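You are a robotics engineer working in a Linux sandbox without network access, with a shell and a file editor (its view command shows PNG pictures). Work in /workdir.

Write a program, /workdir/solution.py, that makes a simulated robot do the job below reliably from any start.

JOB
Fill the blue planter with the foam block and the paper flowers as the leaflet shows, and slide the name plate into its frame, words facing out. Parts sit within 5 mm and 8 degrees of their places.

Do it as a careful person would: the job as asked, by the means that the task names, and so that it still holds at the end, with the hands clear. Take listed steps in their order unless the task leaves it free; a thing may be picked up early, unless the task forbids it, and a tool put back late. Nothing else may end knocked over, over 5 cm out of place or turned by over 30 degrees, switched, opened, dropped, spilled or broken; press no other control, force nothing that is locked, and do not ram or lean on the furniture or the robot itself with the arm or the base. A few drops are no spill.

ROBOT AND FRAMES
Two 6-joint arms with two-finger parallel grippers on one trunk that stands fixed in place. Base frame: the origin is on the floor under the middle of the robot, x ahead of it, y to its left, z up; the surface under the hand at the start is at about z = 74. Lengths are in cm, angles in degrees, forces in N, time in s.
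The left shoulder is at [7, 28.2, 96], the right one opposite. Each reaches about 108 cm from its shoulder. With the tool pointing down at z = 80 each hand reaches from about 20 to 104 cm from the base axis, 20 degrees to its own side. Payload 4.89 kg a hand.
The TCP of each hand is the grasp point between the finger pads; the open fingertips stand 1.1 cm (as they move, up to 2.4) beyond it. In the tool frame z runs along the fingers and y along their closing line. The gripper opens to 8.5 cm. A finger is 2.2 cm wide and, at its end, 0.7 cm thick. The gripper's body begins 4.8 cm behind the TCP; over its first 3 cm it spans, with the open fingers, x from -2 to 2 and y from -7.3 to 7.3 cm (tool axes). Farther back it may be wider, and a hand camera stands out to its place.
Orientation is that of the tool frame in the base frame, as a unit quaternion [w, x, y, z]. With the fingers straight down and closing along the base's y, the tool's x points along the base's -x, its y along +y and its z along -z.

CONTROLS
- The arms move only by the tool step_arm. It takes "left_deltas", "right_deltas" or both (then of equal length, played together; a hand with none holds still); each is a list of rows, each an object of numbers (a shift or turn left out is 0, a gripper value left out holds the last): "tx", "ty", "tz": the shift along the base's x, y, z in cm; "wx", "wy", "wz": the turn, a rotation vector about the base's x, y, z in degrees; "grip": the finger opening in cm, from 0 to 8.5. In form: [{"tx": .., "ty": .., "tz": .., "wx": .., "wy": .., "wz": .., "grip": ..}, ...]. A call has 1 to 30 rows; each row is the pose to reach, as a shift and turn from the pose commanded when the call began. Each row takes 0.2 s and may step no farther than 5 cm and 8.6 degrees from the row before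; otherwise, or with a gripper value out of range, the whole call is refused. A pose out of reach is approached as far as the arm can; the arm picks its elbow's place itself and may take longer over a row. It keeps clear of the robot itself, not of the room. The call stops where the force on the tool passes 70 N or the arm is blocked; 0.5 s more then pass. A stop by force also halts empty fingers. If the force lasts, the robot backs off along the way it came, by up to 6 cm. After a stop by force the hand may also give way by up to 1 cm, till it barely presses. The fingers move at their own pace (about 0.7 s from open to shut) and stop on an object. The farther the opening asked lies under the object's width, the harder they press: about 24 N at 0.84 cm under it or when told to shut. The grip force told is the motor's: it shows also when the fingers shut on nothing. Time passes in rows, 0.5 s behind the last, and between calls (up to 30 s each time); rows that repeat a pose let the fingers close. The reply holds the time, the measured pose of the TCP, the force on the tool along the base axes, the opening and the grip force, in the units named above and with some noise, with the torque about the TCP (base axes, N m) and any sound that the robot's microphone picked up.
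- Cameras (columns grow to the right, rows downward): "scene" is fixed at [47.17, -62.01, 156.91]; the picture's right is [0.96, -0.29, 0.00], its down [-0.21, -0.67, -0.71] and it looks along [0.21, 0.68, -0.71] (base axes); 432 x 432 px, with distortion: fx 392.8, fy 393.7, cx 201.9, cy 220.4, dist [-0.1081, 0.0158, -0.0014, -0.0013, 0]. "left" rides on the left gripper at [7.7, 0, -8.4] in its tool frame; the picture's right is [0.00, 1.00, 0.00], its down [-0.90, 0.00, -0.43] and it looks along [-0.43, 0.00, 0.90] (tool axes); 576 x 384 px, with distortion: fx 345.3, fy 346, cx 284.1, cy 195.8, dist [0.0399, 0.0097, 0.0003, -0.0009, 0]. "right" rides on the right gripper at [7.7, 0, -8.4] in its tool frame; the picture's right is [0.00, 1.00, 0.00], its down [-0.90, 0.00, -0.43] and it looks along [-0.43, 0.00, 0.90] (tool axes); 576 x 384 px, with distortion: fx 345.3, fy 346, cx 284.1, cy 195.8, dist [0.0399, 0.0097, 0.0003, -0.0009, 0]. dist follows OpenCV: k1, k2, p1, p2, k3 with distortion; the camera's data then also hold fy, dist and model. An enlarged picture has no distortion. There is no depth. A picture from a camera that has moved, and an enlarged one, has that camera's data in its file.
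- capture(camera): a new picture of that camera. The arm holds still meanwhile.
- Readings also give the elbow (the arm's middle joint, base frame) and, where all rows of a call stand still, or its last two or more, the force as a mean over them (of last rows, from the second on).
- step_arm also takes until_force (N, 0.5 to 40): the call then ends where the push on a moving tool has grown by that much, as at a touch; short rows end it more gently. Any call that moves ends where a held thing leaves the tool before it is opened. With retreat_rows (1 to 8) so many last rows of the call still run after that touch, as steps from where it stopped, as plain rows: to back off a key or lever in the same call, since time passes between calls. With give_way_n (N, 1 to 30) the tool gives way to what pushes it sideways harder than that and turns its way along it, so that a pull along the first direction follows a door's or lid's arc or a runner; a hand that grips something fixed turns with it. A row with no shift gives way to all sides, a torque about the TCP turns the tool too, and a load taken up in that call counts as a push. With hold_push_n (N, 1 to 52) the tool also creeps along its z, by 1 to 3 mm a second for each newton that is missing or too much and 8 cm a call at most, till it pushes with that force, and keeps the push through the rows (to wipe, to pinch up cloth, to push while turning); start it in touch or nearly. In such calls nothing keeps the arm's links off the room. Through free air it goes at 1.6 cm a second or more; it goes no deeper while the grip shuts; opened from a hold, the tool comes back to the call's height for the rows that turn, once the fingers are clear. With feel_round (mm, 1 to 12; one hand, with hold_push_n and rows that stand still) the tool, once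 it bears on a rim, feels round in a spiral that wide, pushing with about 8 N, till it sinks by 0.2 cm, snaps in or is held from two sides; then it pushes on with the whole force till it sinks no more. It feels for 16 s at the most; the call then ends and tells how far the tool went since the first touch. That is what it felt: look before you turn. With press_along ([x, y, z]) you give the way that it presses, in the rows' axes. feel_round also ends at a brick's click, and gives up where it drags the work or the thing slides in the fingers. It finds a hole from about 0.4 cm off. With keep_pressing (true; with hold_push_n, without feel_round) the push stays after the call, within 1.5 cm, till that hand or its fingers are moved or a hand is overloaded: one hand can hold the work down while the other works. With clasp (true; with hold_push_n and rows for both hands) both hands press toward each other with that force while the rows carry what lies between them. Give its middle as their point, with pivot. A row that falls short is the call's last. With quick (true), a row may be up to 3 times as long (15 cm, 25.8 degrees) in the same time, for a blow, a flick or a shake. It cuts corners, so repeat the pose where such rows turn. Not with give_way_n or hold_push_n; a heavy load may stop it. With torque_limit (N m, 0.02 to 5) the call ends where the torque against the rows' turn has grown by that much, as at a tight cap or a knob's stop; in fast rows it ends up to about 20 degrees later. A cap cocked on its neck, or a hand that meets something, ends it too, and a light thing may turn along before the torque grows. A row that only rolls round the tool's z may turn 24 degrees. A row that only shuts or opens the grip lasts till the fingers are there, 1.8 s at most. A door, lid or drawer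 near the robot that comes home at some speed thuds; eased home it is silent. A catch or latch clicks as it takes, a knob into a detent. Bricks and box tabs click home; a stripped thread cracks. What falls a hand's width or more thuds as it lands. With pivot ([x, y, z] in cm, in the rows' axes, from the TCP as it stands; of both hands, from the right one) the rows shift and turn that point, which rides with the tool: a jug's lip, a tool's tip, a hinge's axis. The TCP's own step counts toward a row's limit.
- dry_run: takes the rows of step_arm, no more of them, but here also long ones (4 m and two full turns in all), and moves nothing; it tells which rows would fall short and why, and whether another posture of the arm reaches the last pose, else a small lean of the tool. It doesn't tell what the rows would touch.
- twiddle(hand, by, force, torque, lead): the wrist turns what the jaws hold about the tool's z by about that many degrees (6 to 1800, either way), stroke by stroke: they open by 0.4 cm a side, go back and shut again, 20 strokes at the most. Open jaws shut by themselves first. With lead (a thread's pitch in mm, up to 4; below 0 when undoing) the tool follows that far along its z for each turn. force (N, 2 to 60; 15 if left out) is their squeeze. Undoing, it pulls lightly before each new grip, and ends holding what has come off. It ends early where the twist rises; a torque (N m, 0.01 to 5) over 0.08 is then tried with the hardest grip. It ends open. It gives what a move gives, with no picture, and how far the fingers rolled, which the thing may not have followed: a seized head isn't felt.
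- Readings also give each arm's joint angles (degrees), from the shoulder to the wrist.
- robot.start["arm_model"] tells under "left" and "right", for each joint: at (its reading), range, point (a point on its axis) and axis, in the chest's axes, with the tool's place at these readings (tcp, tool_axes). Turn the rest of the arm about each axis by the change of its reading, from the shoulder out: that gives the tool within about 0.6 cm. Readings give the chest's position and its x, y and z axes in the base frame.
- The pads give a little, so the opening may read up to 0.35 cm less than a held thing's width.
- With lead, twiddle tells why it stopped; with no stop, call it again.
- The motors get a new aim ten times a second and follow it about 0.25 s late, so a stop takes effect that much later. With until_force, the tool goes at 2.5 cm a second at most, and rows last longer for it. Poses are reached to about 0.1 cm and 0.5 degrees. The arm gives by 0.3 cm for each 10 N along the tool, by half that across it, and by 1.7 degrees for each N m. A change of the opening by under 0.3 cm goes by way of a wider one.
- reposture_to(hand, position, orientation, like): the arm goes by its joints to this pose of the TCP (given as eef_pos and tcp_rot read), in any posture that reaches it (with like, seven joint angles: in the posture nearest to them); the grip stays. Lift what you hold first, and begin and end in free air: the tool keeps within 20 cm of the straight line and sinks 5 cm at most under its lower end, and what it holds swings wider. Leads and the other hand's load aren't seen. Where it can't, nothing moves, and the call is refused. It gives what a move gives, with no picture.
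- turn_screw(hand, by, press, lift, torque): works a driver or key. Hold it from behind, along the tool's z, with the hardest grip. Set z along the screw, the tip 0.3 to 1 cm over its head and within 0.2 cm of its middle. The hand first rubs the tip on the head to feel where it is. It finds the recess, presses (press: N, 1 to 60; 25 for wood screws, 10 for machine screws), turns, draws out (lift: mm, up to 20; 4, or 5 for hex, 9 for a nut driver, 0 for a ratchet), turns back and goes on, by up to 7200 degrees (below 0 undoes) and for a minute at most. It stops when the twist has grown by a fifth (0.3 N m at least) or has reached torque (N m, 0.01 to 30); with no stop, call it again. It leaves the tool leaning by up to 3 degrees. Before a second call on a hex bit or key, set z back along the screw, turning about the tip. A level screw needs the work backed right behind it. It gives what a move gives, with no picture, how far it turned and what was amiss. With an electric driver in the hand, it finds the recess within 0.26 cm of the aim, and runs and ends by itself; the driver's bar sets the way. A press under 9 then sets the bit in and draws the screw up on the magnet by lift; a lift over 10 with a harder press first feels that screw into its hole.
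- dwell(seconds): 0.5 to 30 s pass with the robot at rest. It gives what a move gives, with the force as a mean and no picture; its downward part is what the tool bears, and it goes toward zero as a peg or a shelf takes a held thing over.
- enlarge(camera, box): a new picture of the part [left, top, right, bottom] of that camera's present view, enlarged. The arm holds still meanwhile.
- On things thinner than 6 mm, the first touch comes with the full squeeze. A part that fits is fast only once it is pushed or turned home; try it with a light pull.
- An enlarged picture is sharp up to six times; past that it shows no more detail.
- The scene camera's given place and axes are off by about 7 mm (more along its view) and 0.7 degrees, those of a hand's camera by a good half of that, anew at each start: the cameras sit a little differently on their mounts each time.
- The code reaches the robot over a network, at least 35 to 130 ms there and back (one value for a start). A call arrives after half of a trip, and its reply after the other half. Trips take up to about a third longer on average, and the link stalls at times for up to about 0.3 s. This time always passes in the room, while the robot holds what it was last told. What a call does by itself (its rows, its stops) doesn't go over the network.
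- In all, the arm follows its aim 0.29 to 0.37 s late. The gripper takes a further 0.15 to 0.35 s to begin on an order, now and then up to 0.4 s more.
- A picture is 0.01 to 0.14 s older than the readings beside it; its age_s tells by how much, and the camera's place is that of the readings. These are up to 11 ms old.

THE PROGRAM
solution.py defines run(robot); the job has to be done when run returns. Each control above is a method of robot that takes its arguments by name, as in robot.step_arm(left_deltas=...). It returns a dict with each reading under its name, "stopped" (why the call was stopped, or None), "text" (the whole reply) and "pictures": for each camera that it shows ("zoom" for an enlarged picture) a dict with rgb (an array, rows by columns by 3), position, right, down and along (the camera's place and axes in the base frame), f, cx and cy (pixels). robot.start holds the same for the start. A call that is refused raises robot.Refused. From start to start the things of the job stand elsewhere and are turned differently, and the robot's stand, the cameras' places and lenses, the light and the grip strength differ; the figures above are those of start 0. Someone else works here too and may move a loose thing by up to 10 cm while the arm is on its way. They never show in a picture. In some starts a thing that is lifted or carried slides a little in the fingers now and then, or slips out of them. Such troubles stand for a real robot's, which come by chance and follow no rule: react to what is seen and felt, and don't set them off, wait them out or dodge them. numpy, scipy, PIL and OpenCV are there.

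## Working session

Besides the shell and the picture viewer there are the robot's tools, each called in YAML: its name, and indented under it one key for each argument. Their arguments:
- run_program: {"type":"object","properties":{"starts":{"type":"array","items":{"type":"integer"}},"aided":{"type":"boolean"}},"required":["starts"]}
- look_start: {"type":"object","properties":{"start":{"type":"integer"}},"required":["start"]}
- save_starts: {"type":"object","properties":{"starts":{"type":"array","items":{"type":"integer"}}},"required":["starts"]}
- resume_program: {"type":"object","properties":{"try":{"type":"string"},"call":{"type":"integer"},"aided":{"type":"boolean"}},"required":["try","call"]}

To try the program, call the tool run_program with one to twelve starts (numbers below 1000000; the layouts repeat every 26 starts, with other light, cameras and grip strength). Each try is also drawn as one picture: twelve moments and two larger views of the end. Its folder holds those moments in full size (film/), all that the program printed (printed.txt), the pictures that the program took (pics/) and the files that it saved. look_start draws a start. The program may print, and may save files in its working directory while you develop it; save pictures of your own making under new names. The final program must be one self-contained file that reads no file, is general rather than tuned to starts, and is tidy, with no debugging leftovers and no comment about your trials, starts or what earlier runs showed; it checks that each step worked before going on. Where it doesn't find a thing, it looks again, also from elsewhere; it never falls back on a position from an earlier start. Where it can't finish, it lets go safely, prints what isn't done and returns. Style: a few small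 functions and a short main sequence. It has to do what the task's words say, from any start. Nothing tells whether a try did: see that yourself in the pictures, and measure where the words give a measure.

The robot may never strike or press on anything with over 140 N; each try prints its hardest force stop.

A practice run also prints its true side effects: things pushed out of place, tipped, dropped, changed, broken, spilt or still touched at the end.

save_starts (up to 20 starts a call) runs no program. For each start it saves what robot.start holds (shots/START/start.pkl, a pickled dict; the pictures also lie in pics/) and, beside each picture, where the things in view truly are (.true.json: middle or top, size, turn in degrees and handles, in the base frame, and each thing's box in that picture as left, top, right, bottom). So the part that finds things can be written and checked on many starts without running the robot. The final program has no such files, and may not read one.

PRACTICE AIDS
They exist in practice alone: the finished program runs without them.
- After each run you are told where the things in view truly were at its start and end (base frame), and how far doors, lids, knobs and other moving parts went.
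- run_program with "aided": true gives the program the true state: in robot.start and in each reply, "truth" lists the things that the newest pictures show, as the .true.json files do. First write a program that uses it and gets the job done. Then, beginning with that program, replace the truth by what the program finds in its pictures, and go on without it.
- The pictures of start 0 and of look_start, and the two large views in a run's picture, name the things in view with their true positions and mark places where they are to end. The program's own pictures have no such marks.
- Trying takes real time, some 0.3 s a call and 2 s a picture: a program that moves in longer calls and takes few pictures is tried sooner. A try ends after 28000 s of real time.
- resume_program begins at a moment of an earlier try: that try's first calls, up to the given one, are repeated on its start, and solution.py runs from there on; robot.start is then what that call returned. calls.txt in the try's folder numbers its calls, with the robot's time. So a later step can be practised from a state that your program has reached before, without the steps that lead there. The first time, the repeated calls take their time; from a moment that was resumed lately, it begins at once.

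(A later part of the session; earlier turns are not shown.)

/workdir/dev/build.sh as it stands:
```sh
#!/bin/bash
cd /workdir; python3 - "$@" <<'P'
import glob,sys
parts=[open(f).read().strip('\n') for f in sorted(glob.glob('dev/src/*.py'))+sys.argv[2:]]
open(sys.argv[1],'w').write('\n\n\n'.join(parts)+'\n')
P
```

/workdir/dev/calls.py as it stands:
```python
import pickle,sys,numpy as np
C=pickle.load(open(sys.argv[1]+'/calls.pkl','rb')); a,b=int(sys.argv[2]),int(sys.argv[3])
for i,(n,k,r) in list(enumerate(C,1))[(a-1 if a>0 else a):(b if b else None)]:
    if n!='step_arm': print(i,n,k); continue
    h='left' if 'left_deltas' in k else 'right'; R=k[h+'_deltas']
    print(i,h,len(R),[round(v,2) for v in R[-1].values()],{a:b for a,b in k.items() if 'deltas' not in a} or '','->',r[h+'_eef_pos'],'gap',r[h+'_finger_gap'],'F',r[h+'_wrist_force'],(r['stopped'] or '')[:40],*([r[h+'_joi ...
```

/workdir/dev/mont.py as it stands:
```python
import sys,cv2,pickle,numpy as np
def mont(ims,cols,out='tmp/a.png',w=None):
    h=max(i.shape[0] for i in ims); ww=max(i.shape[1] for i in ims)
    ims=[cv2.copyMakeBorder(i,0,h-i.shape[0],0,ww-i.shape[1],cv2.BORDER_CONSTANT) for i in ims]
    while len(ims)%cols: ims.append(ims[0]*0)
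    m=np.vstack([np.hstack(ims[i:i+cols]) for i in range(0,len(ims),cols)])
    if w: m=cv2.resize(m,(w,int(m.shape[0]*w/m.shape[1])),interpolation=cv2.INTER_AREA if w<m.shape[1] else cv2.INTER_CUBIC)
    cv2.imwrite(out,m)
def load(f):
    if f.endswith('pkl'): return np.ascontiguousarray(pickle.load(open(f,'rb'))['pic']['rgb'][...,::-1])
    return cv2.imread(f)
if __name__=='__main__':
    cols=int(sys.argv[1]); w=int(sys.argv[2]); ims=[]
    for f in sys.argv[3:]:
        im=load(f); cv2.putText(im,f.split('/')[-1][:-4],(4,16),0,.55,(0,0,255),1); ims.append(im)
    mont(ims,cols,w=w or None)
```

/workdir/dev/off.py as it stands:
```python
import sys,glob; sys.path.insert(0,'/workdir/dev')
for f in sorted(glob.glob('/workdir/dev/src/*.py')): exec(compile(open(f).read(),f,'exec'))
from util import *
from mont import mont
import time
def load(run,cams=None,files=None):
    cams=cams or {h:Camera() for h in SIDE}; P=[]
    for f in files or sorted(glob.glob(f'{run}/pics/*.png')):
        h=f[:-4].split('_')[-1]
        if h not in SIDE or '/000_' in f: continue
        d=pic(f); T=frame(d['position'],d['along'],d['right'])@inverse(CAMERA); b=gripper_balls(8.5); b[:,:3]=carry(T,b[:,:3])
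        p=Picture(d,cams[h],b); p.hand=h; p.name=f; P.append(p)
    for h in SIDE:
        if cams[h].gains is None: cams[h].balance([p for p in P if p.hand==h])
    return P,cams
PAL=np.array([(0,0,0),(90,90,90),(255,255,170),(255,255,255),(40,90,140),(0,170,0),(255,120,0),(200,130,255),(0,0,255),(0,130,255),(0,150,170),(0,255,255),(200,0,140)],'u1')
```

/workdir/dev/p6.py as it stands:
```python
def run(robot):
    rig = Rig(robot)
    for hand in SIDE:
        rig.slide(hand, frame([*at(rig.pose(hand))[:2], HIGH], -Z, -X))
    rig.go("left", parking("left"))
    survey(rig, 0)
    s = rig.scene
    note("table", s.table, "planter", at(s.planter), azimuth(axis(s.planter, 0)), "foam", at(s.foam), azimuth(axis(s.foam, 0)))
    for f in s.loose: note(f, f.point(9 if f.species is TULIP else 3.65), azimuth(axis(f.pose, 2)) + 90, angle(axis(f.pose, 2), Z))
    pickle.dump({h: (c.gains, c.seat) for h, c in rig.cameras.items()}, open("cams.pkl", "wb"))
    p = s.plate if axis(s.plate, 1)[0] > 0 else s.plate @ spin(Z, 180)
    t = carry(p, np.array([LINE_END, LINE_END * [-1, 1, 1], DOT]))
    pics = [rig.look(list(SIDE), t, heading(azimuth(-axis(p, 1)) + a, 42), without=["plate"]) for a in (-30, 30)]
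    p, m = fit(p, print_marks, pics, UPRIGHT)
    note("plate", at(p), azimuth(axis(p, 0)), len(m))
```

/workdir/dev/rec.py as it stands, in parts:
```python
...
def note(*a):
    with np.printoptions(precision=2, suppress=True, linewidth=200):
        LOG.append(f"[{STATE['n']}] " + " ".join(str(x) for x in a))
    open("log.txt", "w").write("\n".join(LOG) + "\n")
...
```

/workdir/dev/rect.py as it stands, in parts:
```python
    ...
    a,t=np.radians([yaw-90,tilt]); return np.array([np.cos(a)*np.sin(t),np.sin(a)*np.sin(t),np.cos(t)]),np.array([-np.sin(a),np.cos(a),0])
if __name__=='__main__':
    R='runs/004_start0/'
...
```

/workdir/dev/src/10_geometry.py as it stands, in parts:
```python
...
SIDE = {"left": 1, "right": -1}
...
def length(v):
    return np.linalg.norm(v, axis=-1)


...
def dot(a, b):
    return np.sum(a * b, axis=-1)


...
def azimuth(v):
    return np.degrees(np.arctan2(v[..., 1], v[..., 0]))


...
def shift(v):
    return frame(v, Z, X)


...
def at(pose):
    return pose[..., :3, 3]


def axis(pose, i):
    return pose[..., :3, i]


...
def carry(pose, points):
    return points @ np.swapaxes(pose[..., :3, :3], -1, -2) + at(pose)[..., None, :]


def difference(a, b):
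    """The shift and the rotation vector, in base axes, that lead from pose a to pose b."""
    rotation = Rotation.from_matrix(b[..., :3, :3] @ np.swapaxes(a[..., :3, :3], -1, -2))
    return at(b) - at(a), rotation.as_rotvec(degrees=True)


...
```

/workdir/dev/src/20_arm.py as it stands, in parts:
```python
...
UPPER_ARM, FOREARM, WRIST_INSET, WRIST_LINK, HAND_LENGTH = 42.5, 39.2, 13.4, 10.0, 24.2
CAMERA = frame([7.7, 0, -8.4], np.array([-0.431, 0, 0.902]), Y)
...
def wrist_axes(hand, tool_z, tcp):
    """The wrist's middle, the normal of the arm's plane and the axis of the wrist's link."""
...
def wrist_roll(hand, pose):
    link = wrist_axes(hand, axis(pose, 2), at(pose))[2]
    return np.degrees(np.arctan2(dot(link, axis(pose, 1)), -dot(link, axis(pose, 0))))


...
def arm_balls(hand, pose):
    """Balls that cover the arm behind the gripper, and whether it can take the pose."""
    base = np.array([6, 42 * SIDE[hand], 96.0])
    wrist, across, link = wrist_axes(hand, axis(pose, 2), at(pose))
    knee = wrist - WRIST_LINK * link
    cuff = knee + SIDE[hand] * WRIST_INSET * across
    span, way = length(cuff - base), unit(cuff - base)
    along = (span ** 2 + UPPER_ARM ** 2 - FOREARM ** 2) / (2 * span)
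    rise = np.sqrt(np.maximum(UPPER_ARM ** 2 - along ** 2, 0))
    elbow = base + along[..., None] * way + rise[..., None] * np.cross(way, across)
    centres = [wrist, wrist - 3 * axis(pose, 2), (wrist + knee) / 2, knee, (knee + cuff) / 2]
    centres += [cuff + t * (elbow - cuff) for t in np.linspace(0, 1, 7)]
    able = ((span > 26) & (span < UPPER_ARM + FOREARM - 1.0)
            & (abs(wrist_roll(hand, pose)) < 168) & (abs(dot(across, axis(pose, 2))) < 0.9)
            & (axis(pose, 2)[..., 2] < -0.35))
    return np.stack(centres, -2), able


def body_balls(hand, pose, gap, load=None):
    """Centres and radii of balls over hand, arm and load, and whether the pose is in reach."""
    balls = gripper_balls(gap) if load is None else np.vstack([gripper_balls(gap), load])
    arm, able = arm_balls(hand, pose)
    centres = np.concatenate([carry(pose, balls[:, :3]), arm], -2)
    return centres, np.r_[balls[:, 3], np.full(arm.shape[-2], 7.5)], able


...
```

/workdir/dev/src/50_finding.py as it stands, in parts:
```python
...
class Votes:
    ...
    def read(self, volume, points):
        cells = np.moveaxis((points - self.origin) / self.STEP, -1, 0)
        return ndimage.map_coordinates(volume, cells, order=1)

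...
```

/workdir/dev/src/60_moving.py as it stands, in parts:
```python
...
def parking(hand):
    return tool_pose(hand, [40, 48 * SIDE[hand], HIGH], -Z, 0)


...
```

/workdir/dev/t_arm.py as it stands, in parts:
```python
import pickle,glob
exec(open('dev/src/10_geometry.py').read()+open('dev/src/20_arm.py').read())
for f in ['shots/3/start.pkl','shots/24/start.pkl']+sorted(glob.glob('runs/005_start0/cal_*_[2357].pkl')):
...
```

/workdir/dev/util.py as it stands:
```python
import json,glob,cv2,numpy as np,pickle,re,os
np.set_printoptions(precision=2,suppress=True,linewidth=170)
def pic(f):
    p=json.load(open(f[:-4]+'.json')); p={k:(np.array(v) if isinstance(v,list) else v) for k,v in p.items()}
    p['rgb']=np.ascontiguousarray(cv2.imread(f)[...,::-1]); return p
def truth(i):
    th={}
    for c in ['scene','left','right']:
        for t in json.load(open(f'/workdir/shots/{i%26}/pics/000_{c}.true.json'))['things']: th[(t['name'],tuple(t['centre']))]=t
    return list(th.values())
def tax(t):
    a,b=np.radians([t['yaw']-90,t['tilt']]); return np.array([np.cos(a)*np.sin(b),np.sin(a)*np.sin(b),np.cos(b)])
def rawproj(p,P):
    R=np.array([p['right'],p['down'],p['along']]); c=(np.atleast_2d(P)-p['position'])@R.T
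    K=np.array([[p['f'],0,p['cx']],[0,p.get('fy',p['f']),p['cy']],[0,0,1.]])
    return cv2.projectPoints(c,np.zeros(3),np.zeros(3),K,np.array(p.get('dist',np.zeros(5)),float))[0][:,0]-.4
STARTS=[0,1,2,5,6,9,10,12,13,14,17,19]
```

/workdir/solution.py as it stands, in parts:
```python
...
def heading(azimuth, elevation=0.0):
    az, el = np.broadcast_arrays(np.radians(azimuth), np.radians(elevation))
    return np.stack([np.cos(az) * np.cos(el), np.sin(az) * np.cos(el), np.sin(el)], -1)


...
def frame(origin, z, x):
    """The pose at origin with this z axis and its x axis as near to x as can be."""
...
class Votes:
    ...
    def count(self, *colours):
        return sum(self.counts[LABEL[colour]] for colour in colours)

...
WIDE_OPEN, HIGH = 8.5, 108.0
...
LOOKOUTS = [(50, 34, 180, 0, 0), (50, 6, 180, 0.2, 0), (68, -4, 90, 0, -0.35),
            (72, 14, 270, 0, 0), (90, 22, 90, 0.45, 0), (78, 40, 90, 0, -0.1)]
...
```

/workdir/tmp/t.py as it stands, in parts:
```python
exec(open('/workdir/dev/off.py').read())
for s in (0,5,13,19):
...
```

run_program:
  starts: [0,1,2]
  aided: true

```text
start 0: the program ran to its end; ended at 58 s after 454 calls; force stops 0; side effects: none; picture: runs/010_start0/film.png
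truly, at the start (base frame, cm): blue planter middle [73.4, 3.5, 76.3], turned -90.0 degrees; dry foam block middle [63.9, 8.3, 76.6], turned -80.0 degrees; red crepe tulip middle [80.5, 35.8, 75.2], turned 11.0 degrees; yellow crepe tulip middle [84.9, 13.1, 75.2], turned -157.0 degrees; purple crepe tulip middle [86.7, 22.8, 75.2], turned -166.0 degrees; orange crepe tulip middle [54.2, 20.6, 75.2], turned -33.0 degrees; white crepe daisy middle [80.3, -32.9, 75.2], turned -125.0 degrees; pink crepe daisy middle [60.0, -27.0, 75.2], turned 25.0 degrees; white crepe daisy middle [85.5, -24.7, 75.2], turned 73.0 degrees; name plate middle [59.8, -18.5, 76.9], turned -90.0 degrees; slotted block middle [59.8, -18.5, 74.9], turned -90.0 degrees; stem block middle [74.8, -20.0, 75.7], turned -90.0 degrees; stem block middle [70.8, 27.0, 76.2], turned -90.0 degrees; brass bush middle [64.8, -41.0, 74.9], turned -90.0 degrees; black shafted roller middle [75.8, -40.5, 80.8], turned -90.0 degrees; brass bush middle [64.8, -47.0, 74.9], turned -90.0 degrees
truly, at the end (base frame, cm): blue planter middle [73.4, 3.5, 76.3], turned -90.0 degrees; dry foam block middle [63.9, 8.3, 76.6], turned -80.0 degrees; red crepe tulip middle [80.5, 35.8, 75.2], turned 11.0 degrees; yellow crepe tulip middle [84.9, 13.1, 75.2], turned -157.0 degrees; purple crepe tulip middle [86.7, 22.8, 75.2], turned -166.0 degrees; orange crepe tulip middle [54.2, 20.6, 75.2], turned -33.0 degrees; white crepe daisy middle [80.3, -32.9, 75.2], turned -125.0 degrees; pink crepe daisy middle [60.0, -27.0, 75.2], turned 25.0 degrees; white crepe daisy middle [85.5, -24.7, 75.2], turned 73.0 degrees; name plate middle [59.8, -18.5, 76.9], turned -90.0 degrees; black thumb nut middle [61.8, -57.0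, 74.8], turned -90.0 degrees; brass bush middle [64.8, -47.0, 74.9], turned -90.0 degrees; brass bush middle [64.8, -41.0, 74.9], turned -90.0 degrees; black thumb nut middle [61.8, -64.0, 74.8], turned -90.0 degrees

start 1: the program ran to its end; ended at 40 s after 454 calls; force stops 0; side effects: none; picture: runs/010_start1/film.png
truly, at the start (base frame, cm): blue planter middle [60.7, -8.7, 76.3], turned -77.0 degrees; dry foam block middle [45.6, -6.7, 76.6], turned 107.0 degrees; red crepe tulip middle [74.4, 15.0, 75.2], turned -172.0 degrees; yellow crepe tulip middle [68.6, 21.6, 75.2], turned -157.0 degrees; purple crepe tulip middle [49.9, 7.9, 75.2], turned -7.0 degrees; orange crepe tulip middle [47.8, 14.3, 75.2], turned -41.0 degrees; white crepe daisy middle [75.3, -0.8, 75.2], turned -19.0 degrees; pink crepe daisy middle [72.5, -14.7, 75.2], turned -123.0 degrees; white crepe daisy middle [75.1, -38.6, 75.2], turned -175.0 degrees; name plate middle [47.7, -31.6, 76.9], turned -111.0 degrees; slotted block middle [47.7, -31.6, 74.9], turned -111.0 degrees; stem block middle [66.8, -32.0, 75.7], turned -102.0 degrees; stem block middle [60.8, 17.0, 76.2], turned -90.0 degrees; black shafted roller middle [65.8, -50.5, 80.8], turned -90.0 degrees; brass bush middle [54.8, -51.0, 74.9], turned -90.0 degrees; roller block middle [65.8, -54.0, 75.3], turned -90.0 degrees
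truly, at the end (base frame, cm): blue planter middle [60.7, -8.7, 76.3], turned -77.0 degrees; dry foam block middle [45.6, -6.7, 76.6], turned 107.0 degrees; red crepe tulip middle [74.4, 15.0, 75.2], turned -172.0 degrees; yellow crepe tulip middle [68.6, 21.6, 75.2], turned -157.0 degrees; purple crepe tulip middle [49.9, 7.9, 75.2], turned -7.0 degrees; orange crepe tulip middle [47.8, 14.3, 75.2], turned -41.0 degrees; white crepe daisy middle [75.3, -0.8, 75.2], turned -19.0 degrees; pink crepe daisy middle [72.5, -14.7, 75.2], turned -123.0 degrees; white crepe daisy middle [75.1, -38.6, 75.2], turned -175.0 degrees; name plate middle [47.7, -31.6, 76.9], turned -111.0 degrees; brass bush middle [54.8, -51.0, 74.9], turned -90.0 degrees; brass bush middle [54.8, -57.0, 74.9], turned -90.0 degrees; slotted block middle [47.7, -31.6, 74.9], turned -111.0 degrees; black shafted roller middle [65.8, -50.5, 80.8], turned -90.0 degrees; silver shafted roller middle [65.8, -57.5, 80.4], turned -90.0 degrees; black thumb nut middle [51.8, -67.0, 74.8], turned -90.0 degrees

start 2: the program ran to its end; ended at 49 s after 454 calls; force stops 0; side effects: none; picture: runs/010_start2/film.png
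truly, at the start (base frame, cm): blue planter middle [70.0, -9.2, 76.3], turned 57.0 degrees; dry foam block middle [54.6, -16.0, 76.6], turned 95.0 degrees; red crepe tulip middle [77.9, 7.0, 75.2], turned 19.0 degrees; yellow crepe tulip middle [48.1, 0.5, 75.0], turned 128.0 degrees; purple crepe tulip middle [59.8, 20.2, 75.2], turned 104.0 degrees; orange crepe tulip middle [57.6, -4.1, 75.2], turned 9.0 degrees; white crepe daisy middle [82.4, -49.4, 75.2], turned 98.0 degrees; pink crepe daisy middle [83.6, -38.2, 75.2], turned -47.0 degrees; white crepe daisy middle [53.4, -42.9, 75.2], turned -78.0 degrees; name plate middle [54.8, -33.5, 76.9], turned -90.0 degrees; stem block middle [65.8, 12.0, 76.2], turned -90.0 degrees; slotted block middle [54.8, -33.5, 74.9], turned -90.0 degrees; stem block middle [69.8, -35.0, 75.7], turned -90.0 degrees; brass bush middle [59.8, -56.0, 74.9], turned -90.0 degrees
truly, at the end (base frame, cm): blue planter middle [70.0, -9.2, 76.3], turned 57.0 degrees; dry foam block middle [54.6, -16.0, 76.6], turned 95.0 degrees; red crepe tulip middle [77.9, 7.0, 75.2], turned 19.0 degrees; yellow crepe tulip middle [48.1, 0.5, 75.0], turned 128.0 degrees; purple crepe tulip middle [59.8, 20.2, 75.2], turned 104.0 degrees; orange crepe tulip middle [57.6, -4.1, 75.2], turned 9.0 degrees; white crepe daisy middle [82.4, -49.4, 75.2], turned 98.0 degrees; pink crepe daisy middle [83.6, -38.2, 75.2], turned -47.0 degrees; white crepe daisy middle [53.4, -42.9, 75.2], turned -78.0 degrees; name plate middle [54.8, -33.5, 76.9], turned -90.0 degrees; slotted block middle [54.8, -33.5, 74.9], turned -90.0 degrees; brass bush middle [59.8, -56.0, 74.9], turned -90.0 degrees; brass bush middle [59.8, -62.0, 74.9], turned -90.0 degrees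; black shafted roller middle [70.8, -55.5, 80.8], turned -90.0 degrees; black thumb nut middle [56.8, -72.0, 74.8], turned -90.0 degrees; silver shafted roller middle [70.8, -62.5, 80.4], turned -90.0 degrees
```

```bash
cd /workdir && cat > dev/dry.py <<'E'
exec(open('/workdir/dev/off.py').read())
from collections import Counter
D=sum([pickle.load(open(f,'rb')) for f in glob.glob('runs/010_*/dry.pkl')],[])
def joints(h,T):
    s=SIDE[h]; C,able=arm_balls(h,T); wrist,across,link=wrist_axes(h,axis(T,2),at(T))
    base=np.array([6,42*s,96.]); el=C[...,-1,:]; cuff=C[...,5,:]; fw=np.cross(across,Z)
    pitch=lambda v: np.degrees(np.arctan2(dot(v,fw),v[...,2]))
    j1=azimuth(fw); j2=pitch(el-base); j4=(pitch(cuff-el)-j2); j5=(pitch(link)-j2-j4+180)%360-180
    return np.stack([-s*j1,j2,j4,j5,s*np.degrees(np.arcsin(dot(across,axis(T,2)))),s*wrist_roll(h,T)],-1)
good=[];bad=[];cn=Counter()
for h,P,t in D:
    m=re.search(r'row (\d+): ([^;]*);',t)
    k=int(m.group(1))-1 if m else len(P)
    cn[m.group(2) if m else t[:40]]+=1
    J=joints(h,P); good+=[np.r_[j,at(p)*[1,SIDE[h],1],SIDE[h]] for j,p in zip(J[:k],P[:k])]
    if m: bad.append((m.group(2),np.r_[J[k],at(P[k])*[1,SIDE[h],1],SIDE[h]],k))
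good=np.array(good)
if __name__=='__main__':
    print(cn); print([t for h,P,t in D if 'row' in t][:3])
    print(good.min(0),good.max(0))
    names='j1 j2 j4 j5 tilt roll x y z'.split(); ims=[]; kinds=sorted({b[0] for b in bad}); print(kinds)
    for a,b in((4,5),(0,1),(2,3),(3,4),(3,5),(6,7)):
        im=np.full((560,640,3),255,'u1'); lo=good[:,[a,b]].min(0)-15; hi=good[:,[a,b]].max(0)+15
        px=lambda v: tuple((((np.array(v)-lo)/(hi-lo))*[640,560]).astype(int).tolist())
        for g in good: cv2.circle(im,px(g[[a,b]]),1,(170,170,170),-1)
        for n,g,k in bad: cv2.circle(im,px(g[[a,b]]),3,[(0,0,255),(255,0,0),(0,160,0),(0,0,0),(255,0,255)][kinds.index(n)%5],-1 if g[-1]>0 else 1)
        for v in range(-180,181,30):
            cv2.putText(im,str(v),(px([v,0])[0],555),0,.4,0); cv2.putText(im,str(v),(0,px([0,v])[1]),0,.4,0)
        cv2.putText(im,f'{names[a]} / {names[b]}',(260,14),0,.6,0); ims.append(im)
    mont(ims,3)
E
python3 dev/dry.py
```

```text
Counter({'every row is in reach': 1200, 'joint 6 at its end (1 is at the shoulder)': 140, 'the arm would meet the other arm': 5, "the arm would meet the robot's body": 3, 'joint 3 at its end (1 is at the shoulder)': 2})
['every row is in reach', 'every row is in reach', 'every row is in reach']
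[ -62.13  -68.97 -226.18 -153.39  -63.97 -167.98   28.05  -29.43   76.05   -1.  ] [ 72.03  82.9  142.9   69.07  63.82 167.78  99.93  51.89 109.96   1.  ]
['joint 3 at its end (1 is at the shoulder)', 'joint 6 at its end (1 is at the shoulder)', 'the arm would meet the other arm', "the arm would meet the robot's body"]
```

View /workdir/tmp/a.png

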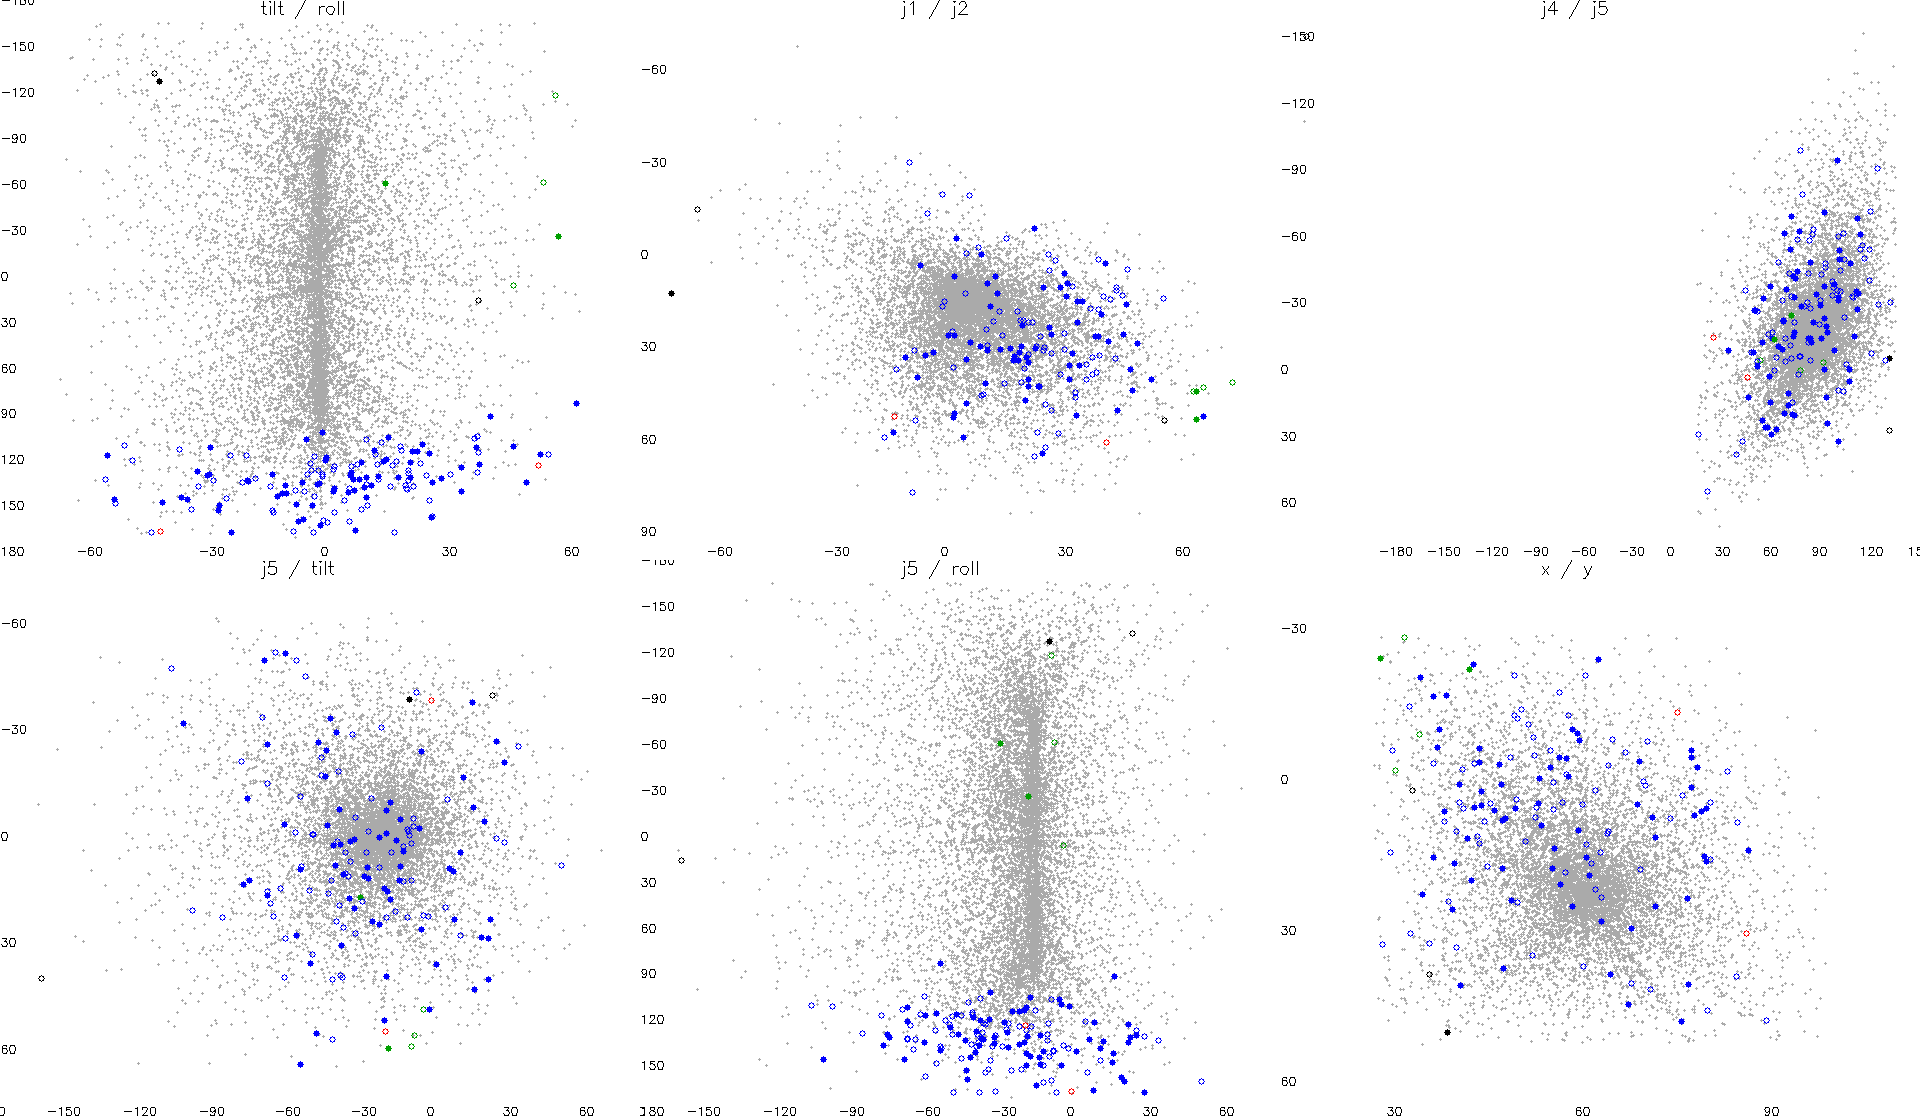

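```bash
cd /workdir && cat > tmp/t.py <<'E'
__name__='x'
exec(open('/workdir/dev/dry.py').read())
def d(h,T):
    C=arm_balls(h,T)[0]; cam=carry(T,np.array([[8.3,0,-10.]])); return length(C[...,4:,:]-cam).min(-1)
G=[];wrap=0
for h,P,t in D:
    m=re.search(r'row (\d+): ([^;]*);',t); k=int(m.group(1))-1 if m else len(P)
    G+=list(d(h,P[:k]))
    if m and 'body' in m.group(2): print('bad',h,d(h,P[k]),joints(h,P[k]),at(P[k]))
    if m and 'joint' in m.group(2): wrap+=length(np.diff(difference(parking(h),P[:k+1])[1],axis=0)).max()>200
print('wrapped',wrap,np.sort(G)[:25])
r=pickle.load(open('runs/009_start22/calls.pkl','rb'))[-1][2]; T=shift(r['right_eef_pos']); T[:3,:3]=Rotation.from_quat(np.roll(r['right_tcp_rot'],-1)).as_matrix()
print(d('right',T),joints('right',T))
print([j['range'] for j in list(pickle.load(open('runs/009_start22/start.pkl','rb'))['arm_model']['right'].values())[0]] if 0 else str(pickle.load(open('runs/009_start22/start.pkl','rb'))['arm_model']['right'])[:900])
E
python3 tmp/t.py
```

```text
bad right 26.768745551981276 [ -62.28  -16.09  138.72   25.91  -40.88 -134.77] [ 36.93 -38.    97.62]
bad left 26.63017319110201 [ -68.96   11.29  138.69   -6.86  -39.63 -130.05] [39.74 49.4  84.55]
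bad right 10.50230942705928 [  57.3    52.68 -224.61 -151.85   38.94   12.97] [34.21 -1.42 79.9 ]
wrapped 142 [4.34 5.32 5.57 6.26 6.41 6.5  6.57 6.75 6.84 6.96 7.24 7.31 7.34 7.41 7.41 7.8  8.15 8.19 8.23 8.33 8.44 8.44 8.47 8.52 8.56]
11.749287098845535 [52.25 61.93 45.52 -6.61 59.49 99.44]
{'at': [15.93, 7.19, 0.0, 92.73, 99.96, 89.96, 15.95], 'range': [[-170.0, 170.0], [-95.0, 112.0], [0.0, 0.0], [2.0, 164.0], [-66.0, 273.0], [-170.0, 170.0], [-175.0, 175.0]], 'point': [[6.0, -42.0, 0.0], [2.21, -28.73, 0.0], [2.21, -28.73, 0.0], [10.92, -39.87, 42.17], [48.05, -29.27, 35.42], [44.57, -17.05, 35.42], [54.19, -14.3, 25.42]], 'axis': [[0.0, 0.0, 1.0], [-0.2745, 0.9616, 0.0], [0.0, 0.0, 0.0], [-0.2745, 0.9616, 0.0], [0.2745, -0.9616, 0.0], [-0.9616, -0.2745, -0.0008], [0.0006, 0.0008, -1.0]], 'slides': [False, False, False, False, False, False, False], 'tcp': [54.2, -14.29, 11.22], 'tool_axes': [[-1.0, 0.0003, -0.0006], [0.0003, 1.0, 0.0008], [0.0006, 0.0008, -1.0]]}
```

```bash
cd /workdir && python3 - <<'E'
f='dev/src/20_arm.py'; s=open(f).read()
a=s.index('    able = ((span > 26)'); b=s.index('def body_balls')
s=s[:a]+'''    centres = np.stack(centres, -2)
    camera_room = length(centres[..., 4:, :] - at(pose @ CAMERA)[..., None, :]).min(-1)
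    able = ((span > 31) & (span < UPPER_ARM + FOREARM - 1.0) & (wrist[..., 0] > 20)
            & (abs(wrist_roll(hand, pose)) < 168) & (abs(dot(across, axis(pose, 2))) < 0.85)
            & (axis(pose, 2)[..., 2] < -0.35) & (camera_room > 14.5))
    return centres, able


'''+s[b:]
open(f,'w').write(s)
E
cat >> tmp/t.py <<'E'
print(arm_balls('right',T)[1],length(arm_balls('right',T)[0][4:]-at(T@CAMERA)).min(),np.mean([arm_balls(h,P[-1])[1] for h,P,t in D]),[arm_balls(h,parking(h))[1] for h in SIDE])
for h,s in SIDE.items():
    print([bool(arm_balls(h,frame(2.5*heading(k)+[x,s*y-4,HIGH],np.array([lx,s*ly,-1]),heading(s*c)))[1]) for x,y,c,lx,ly in LOOKOUTS for k in range(0,360,60)].count(False))
E
python3 tmp/t.py | tail -3; dev/build.sh solution.py dev/p6.py dev/rec.py
```

```text
False 12.066001216503688 0.8681481481481481 [np.True_, np.True_]
0
0
```

run_program:
  starts: [22,21,25,15]
  aided: true

```text
start 22: the program ran to its end; ended at 197 s after 61 calls; force stops 0; side effects: none; picture: runs/011_start22/film.png
truly, at the start (base frame, cm): blue planter middle [85.1, 8.6, 76.3], turned 90.0 degrees; dry foam block middle [70.2, 8.7, 76.6], turned 94.0 degrees; red crepe tulip middle [85.2, 38.7, 75.0], turned 0.0 degrees; yellow crepe tulip middle [90.6, 30.1, 75.2], turned 174.0 degrees; purple crepe tulip middle [61.2, 29.4, 75.2], turned 180.0 degrees; orange crepe tulip middle [79.3, 16.9, 80.8], turned 16.0 degrees; white crepe daisy middle [79.8, -27.0, 75.2], turned 93.0 degrees; pink crepe daisy middle [64.4, -20.8, 75.2], turned -113.0 degrees; white crepe daisy middle [98.8, -19.2, 75.2], turned -178.0 degrees; name plate middle [65.2, -9.0, 76.9], turned -51.0 degrees; stem block middle [75.4, 32.1, 76.2], turned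 -89.0 degrees; slotted block middle [65.2, -9.0, 74.9], turned -51.0 degrees; stem block middle [79.8, -15.0, 75.7], turned -90.0 degrees; brass bush middle [69.8, -36.0, 74.9], turned -90.0 degrees; black shafted roller middle [80.8, -35.5, 80.8], turned -90.0 degrees
truly, at the end (base frame, cm): blue planter middle [85.1, 8.6, 76.3], turned 90.0 degrees; dry foam block middle [70.2, 8.7, 76.6], turned 94.0 degrees; red crepe tulip middle [85.2, 38.7, 75.0], turned 0.0 degrees; yellow crepe tulip middle [90.6, 30.1, 75.2], turned 174.0 degrees; purple crepe tulip middle [61.2, 29.4, 75.2], turned 180.0 degrees; orange crepe tulip middle [79.3, 16.9, 80.8], turned 16.0 degrees; white crepe daisy middle [79.8, -27.0, 75.2], turned 93.0 degrees; pink crepe daisy middle [64.4, -20.8, 75.2], turned -113.0 degrees; white crepe daisy middle [98.8, -19.2, 75.2], turned -178.0 degrees; name plate middle [65.2, -9.0, 76.9], turned -51.0 degrees; slotted block middle [65.2, -9.0, 74.9], turned -51.0 degrees; stem block middle [79.8, -15.0, 75.7], turned -90.0 degrees; stem block middle [75.4, 32.1, 76.2], turned -89.0 degrees; black shafted roller middle [80.8, -35.5, 80.8], turned -90.0 degrees; roller block middle [80.8, -39.0, 75.3], turned -90.0 degrees; silver shafted roller middle [80.8, -42.5, 80.4], turned -90.0 degrees

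start 21: the program ran to its end; ended at 174 s after 57 calls; force stops 0; side effects: none; picture: runs/011_start21/film.png
truly, at the start (base frame, cm): blue planter middle [83.2, 4.6, 76.3], turned -76.0 degrees; dry foam block middle [63.2, 8.5, 76.6], turned 94.0 degrees; red crepe tulip middle [78.0, 2.5, 75.2], turned 11.0 degrees; yellow crepe tulip middle [87.9, -4.6, 79.4], turned 68.0 degrees; purple crepe tulip middle [68.8, 34.9, 75.0], turned -47.0 degrees; orange crepe tulip middle [89.4, 28.1, 75.2], turned 176.0 degrees; white crepe daisy middle [101.5, -27.0, 75.2], turned -102.0 degrees; pink crepe daisy middle [65.2, -28.6, 75.2], turned -135.0 degrees; white crepe daisy middle [90.8, -20.7, 75.2], turned -33.0 degrees; name plate middle [63.9, -12.9, 76.9], turned -85.0 degrees; slotted block middle [63.9, -12.9, 74.9], turned -85.0 degrees
truly, at the end (base frame, cm): blue planter middle [83.2, 4.6, 76.3], turned -76.0 degrees; dry foam block middle [63.2, 8.5, 76.6], turned 94.0 degrees; red crepe tulip middle [78.0, 2.5, 75.2], turned 11.0 degrees; yellow crepe tulip middle [87.9, -4.6, 79.4], turned 68.0 degrees; orange crepe tulip middle [89.4, 28.1, 75.2], turned 176.0 degrees; white crepe daisy middle [101.5, -27.0, 75.2], turned -102.0 degrees; pink crepe daisy middle [65.2, -28.6, 75.2], turned -135.0 degrees; white crepe daisy middle [90.8, -20.7, 75.2], turned -33.0 degrees; name plate middle [63.9, -12.9, 76.9], turned -85.0 degrees; slotted block middle [63.9, -12.9, 74.9], turned -85.0 degrees; stem block middle [79.8, -20.0, 75.7], turned -90.0 degrees; brass bush middle [69.8, -41.0, 74.9], turned -90.0 degrees; black shafted roller middle [80.8, -40.5, 80.8], turned -90.0 degrees; brass bush middle [69.8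, -47.0, 74.9], turned -90.0 degrees; roller block middle [80.8, -44.0, 75.3], turned -90.0 degrees; silver shafted roller middle [80.8, -47.5, 80.4], turned -90.0 degrees

start 25: the program crashed; ended at 182 s after 58 calls; force stops 0; side effects: none; picture: runs/011_start25/film.png
truly, at the start (base frame, cm): blue planter middle [78.7, -2.3, 76.3], turned -88.0 degrees; dry foam block middle [66.4, -4.5, 76.6], turned -114.0 degrees; red crepe tulip middle [64.8, 23.2, 75.2], turned -21.0 degrees; yellow crepe tulip middle [75.5, 7.0, 79.6], turned -1.0 degrees; purple crepe tulip middle [58.2, 13.7, 75.2], turned 14.0 degrees; orange crepe tulip middle [90.1, 17.9, 75.2], turned 164.0 degrees; white crepe daisy middle [70.3, -32.2, 75.2], turned 177.0 degrees; pink crepe daisy middle [89.0, -5.6, 75.2], turned 37.0 degrees; white crepe daisy middle [99.3, -25.8, 75.2], turned 99.0 degrees; name plate middle [63.1, -27.7, 76.9], turned -89.0 degrees; slotted block middle [63.1, -27.7, 74.9], turned -89.0 degrees; brass bush middle [69.8, -46.0, 74.9], turned -90.0 degrees; stem block middle [76.2, 20.2, 76.2], turned -84.0 degrees; black shafted roller middle [80.8, -45.5, 80.8], turned -90.0 degrees; brass bush middle [69.8, -52.0, 74.9], turned -90.0 degrees; stem block middle [79.8, -25.0, 75.7], turned -90.0 degrees
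truly, at the end (base frame, cm): blue planter middle [78.7, -2.3, 76.3], turned -88.0 degrees; dry foam block middle [66.4, -4.5, 76.6], turned -114.0 degrees; red crepe tulip middle [64.8, 23.2, 75.2], turned -21.0 degrees; yellow crepe tulip middle [75.5, 7.0, 79.6], turned -1.0 degrees; purple crepe tulip middle [58.2, 13.7, 75.2], turned 14.0 degrees; orange crepe tulip middle [90.1, 17.9, 75.2], turned 164.0 degrees; white crepe daisy middle [70.3, -32.2, 75.2], turned 177.0 degrees; pink crepe daisy middle [89.0, -5.6, 75.2], turned 37.0 degrees; white crepe daisy middle [99.3, -25.8, 75.2], turned 99.0 degrees; name plate middle [63.1, -27.7, 76.9], turned -89.0 degrees; slotted block middle [63.1, -27.7, 74.9], turned -89.0 degrees; stem block middle [79.8, -25.0, 75.7], turned -90.0 degrees; brass bush middle [69.8, -46.0, 74.9], turned -90.0 degrees; brass bush middle [69.8, -52.0, 74.9], turned -90.0 degrees; black shafted roller middle [80.8, -45.5, 80.8], turned -90.0 degrees; roller block middle [80.8, -49.0, 75.3], turned -90.0 degrees
Traceback (most recent call last):
  File "solution.py", line 1049, in run
    _run(rec)
    ~~~~^^^^^
  File "solution.py", line 1019, in run
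    pics = [rig.look(list(SIDE), t, heading(azimuth(-axis(p, 1)) + a, 42), without=["plate"]) for a in (-30, 30)]
            ~~~~~~~~^^^^^^^^^^^^^^^^^^^^^^^^^^^^^^^^^^^^^^^^^^^^^^^^^^^^^^^^^^^^^^^^^^^^^^^^^
  File "solution.py", line 955, in look
    self.go(hand, views[hand][1], without if self.load[OTHER[hand]] is not None else ())
    ~~~~~~~^^^^^^^^^^^^^^^^^^^^^^^^^^^^^^^^^^^^^^^^^^^^^^^^^^^^^^^^^^^^^^^^^^^^^^^^^^^^^
  File "solution.py", line 921, in go
    raise Trouble(f"there is no free way for the {hand} arm")
<run_path>.Trouble: there is no free way for the left arm

start 15: the program crashed; ended at 150 s after 51 calls; force stops 0; side effects: none; picture: runs/011_start15/film.png
truly, at the start (base frame, cm): blue planter middle [62.5, -4.5, 76.3], turned -95.0 degrees; dry foam block middle [51.7, -7.5, 76.6], turned 97.0 degrees; red crepe tulip middle [45.3, 24.0, 75.1], turned -47.0 degrees; yellow crepe tulip middle [59.7, 26.1, 75.2], turned 106.0 degrees; purple crepe tulip middle [74.4, -8.8, 75.2], turned 16.0 degrees; orange crepe tulip middle [44.1, 14.0, 75.1], turned 136.0 degrees; white crepe daisy middle [74.3, 5.3, 75.2], turned -123.0 degrees; pink crepe daisy middle [77.4, -39.7, 75.2], turned -15.0 degrees; white crepe daisy middle [76.3, -25.5, 75.2], turned -6.0 degrees; name plate middle [46.5, -31.2, 76.9], turned -107.0 degrees; stem block middle [64.8, -30.0, 75.7], turned -90.0 degrees; stem block middle [60.8, 17.0, 76.2], turned -90.0 degrees; slotted block middle [46.5, -31.2, 74.9], turned -107.0 degrees; black shafted roller middle [65.8, -50.5, 80.8], turned -90.0 degrees; brass bush middle [54.8, -51.0, 74.9], turned -90.0 degrees; roller block middle [65.8, -54.0, 75.3], turned -90.0 degrees
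truly, at the end (base frame, cm): blue planter middle [62.5, -4.5, 76.3], turned -95.0 degrees; dry foam block middle [51.7, -7.5, 76.6], turned 97.0 degrees; red crepe tulip middle [45.3, 24.0, 75.1], turned -47.0 degrees; yellow crepe tulip middle [59.7, 26.1, 75.2], turned 106.0 degrees; purple crepe tulip middle [74.4, -8.8, 75.2], turned 16.0 degrees; orange crepe tulip middle [44.1, 14.0, 75.1], turned 136.0 degrees; white crepe daisy middle [74.3, 5.3, 75.2], turned -123.0 degrees; pink crepe daisy middle [77.4, -39.7, 75.2], turned -15.0 degrees; white crepe daisy middle [76.3, -25.5, 75.2], turned -6.0 degrees; name plate middle [46.5, -31.2, 76.9], turned -107.0 degrees; stem block middle [60.8, 17.0, 76.2], turned -90.0 degrees; slotted block middle [46.5, -31.2, 74.9], turned -107.0 degrees; stem block middle [64.8, -30.0, 75.7], turned -90.0 degrees
Traceback (most recent call last):
  File "solution.py", line 1049, in run
    _run(rec)
    ~~~~^^^^^
  File "solution.py", line 1012, in run
    survey(rig, 0)
    ~~~~~~^^^^^^^^
  File "solution.py", line 1002, in survey
    first_survey(rig, pictures)
    ~~~~~~~~~~~~^^^^^^^^^^^^^^^
  File "solution.py", line 989, in first_survey
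    pictures.append(rig.look([hand], carry(foam, HOLES), way, distance, enlarged=False))
                    ~~~~~~~~^^^^^^^^^^^^^^^^^^^^^^^^^^^^^^^^^^^^^^^^^^^^^^^^^^^^^^^^^^^
  File "solution.py", line 955, in look
    self.go(hand, views[hand][1], without if self.load[OTHER[hand]] is not None else ())
    ~~~~~~~^^^^^^^^^^^^^^^^^^^^^^^^^^^^^^^^^^^^^^^^^^^^^^^^^^^^^^^^^^^^^^^^^^^^^^^^^^^^^
  File "solution.py", line 922, in go
    self.park(other)
    ~~~~~~~~~^^^^^^^
  File "solution.py", line 927, in park
    self.go(hand, parking(hand), without)
    ~~~~~~~^^^^^^^^^^^^^^^^^^^^^^^^^^^^^^
  File "solution.py", line 923, in go
    self.go(hand, goal, without)
    ~~~~~~~^^^^^^^^^^^^^^^^^^^^^
  File "solution.py", line 917, in go
    raise Trouble(f"the {hand} arm was held up: {self.reading['stopped']}")
<run_path>.Trouble: the right arm was held up: None
```

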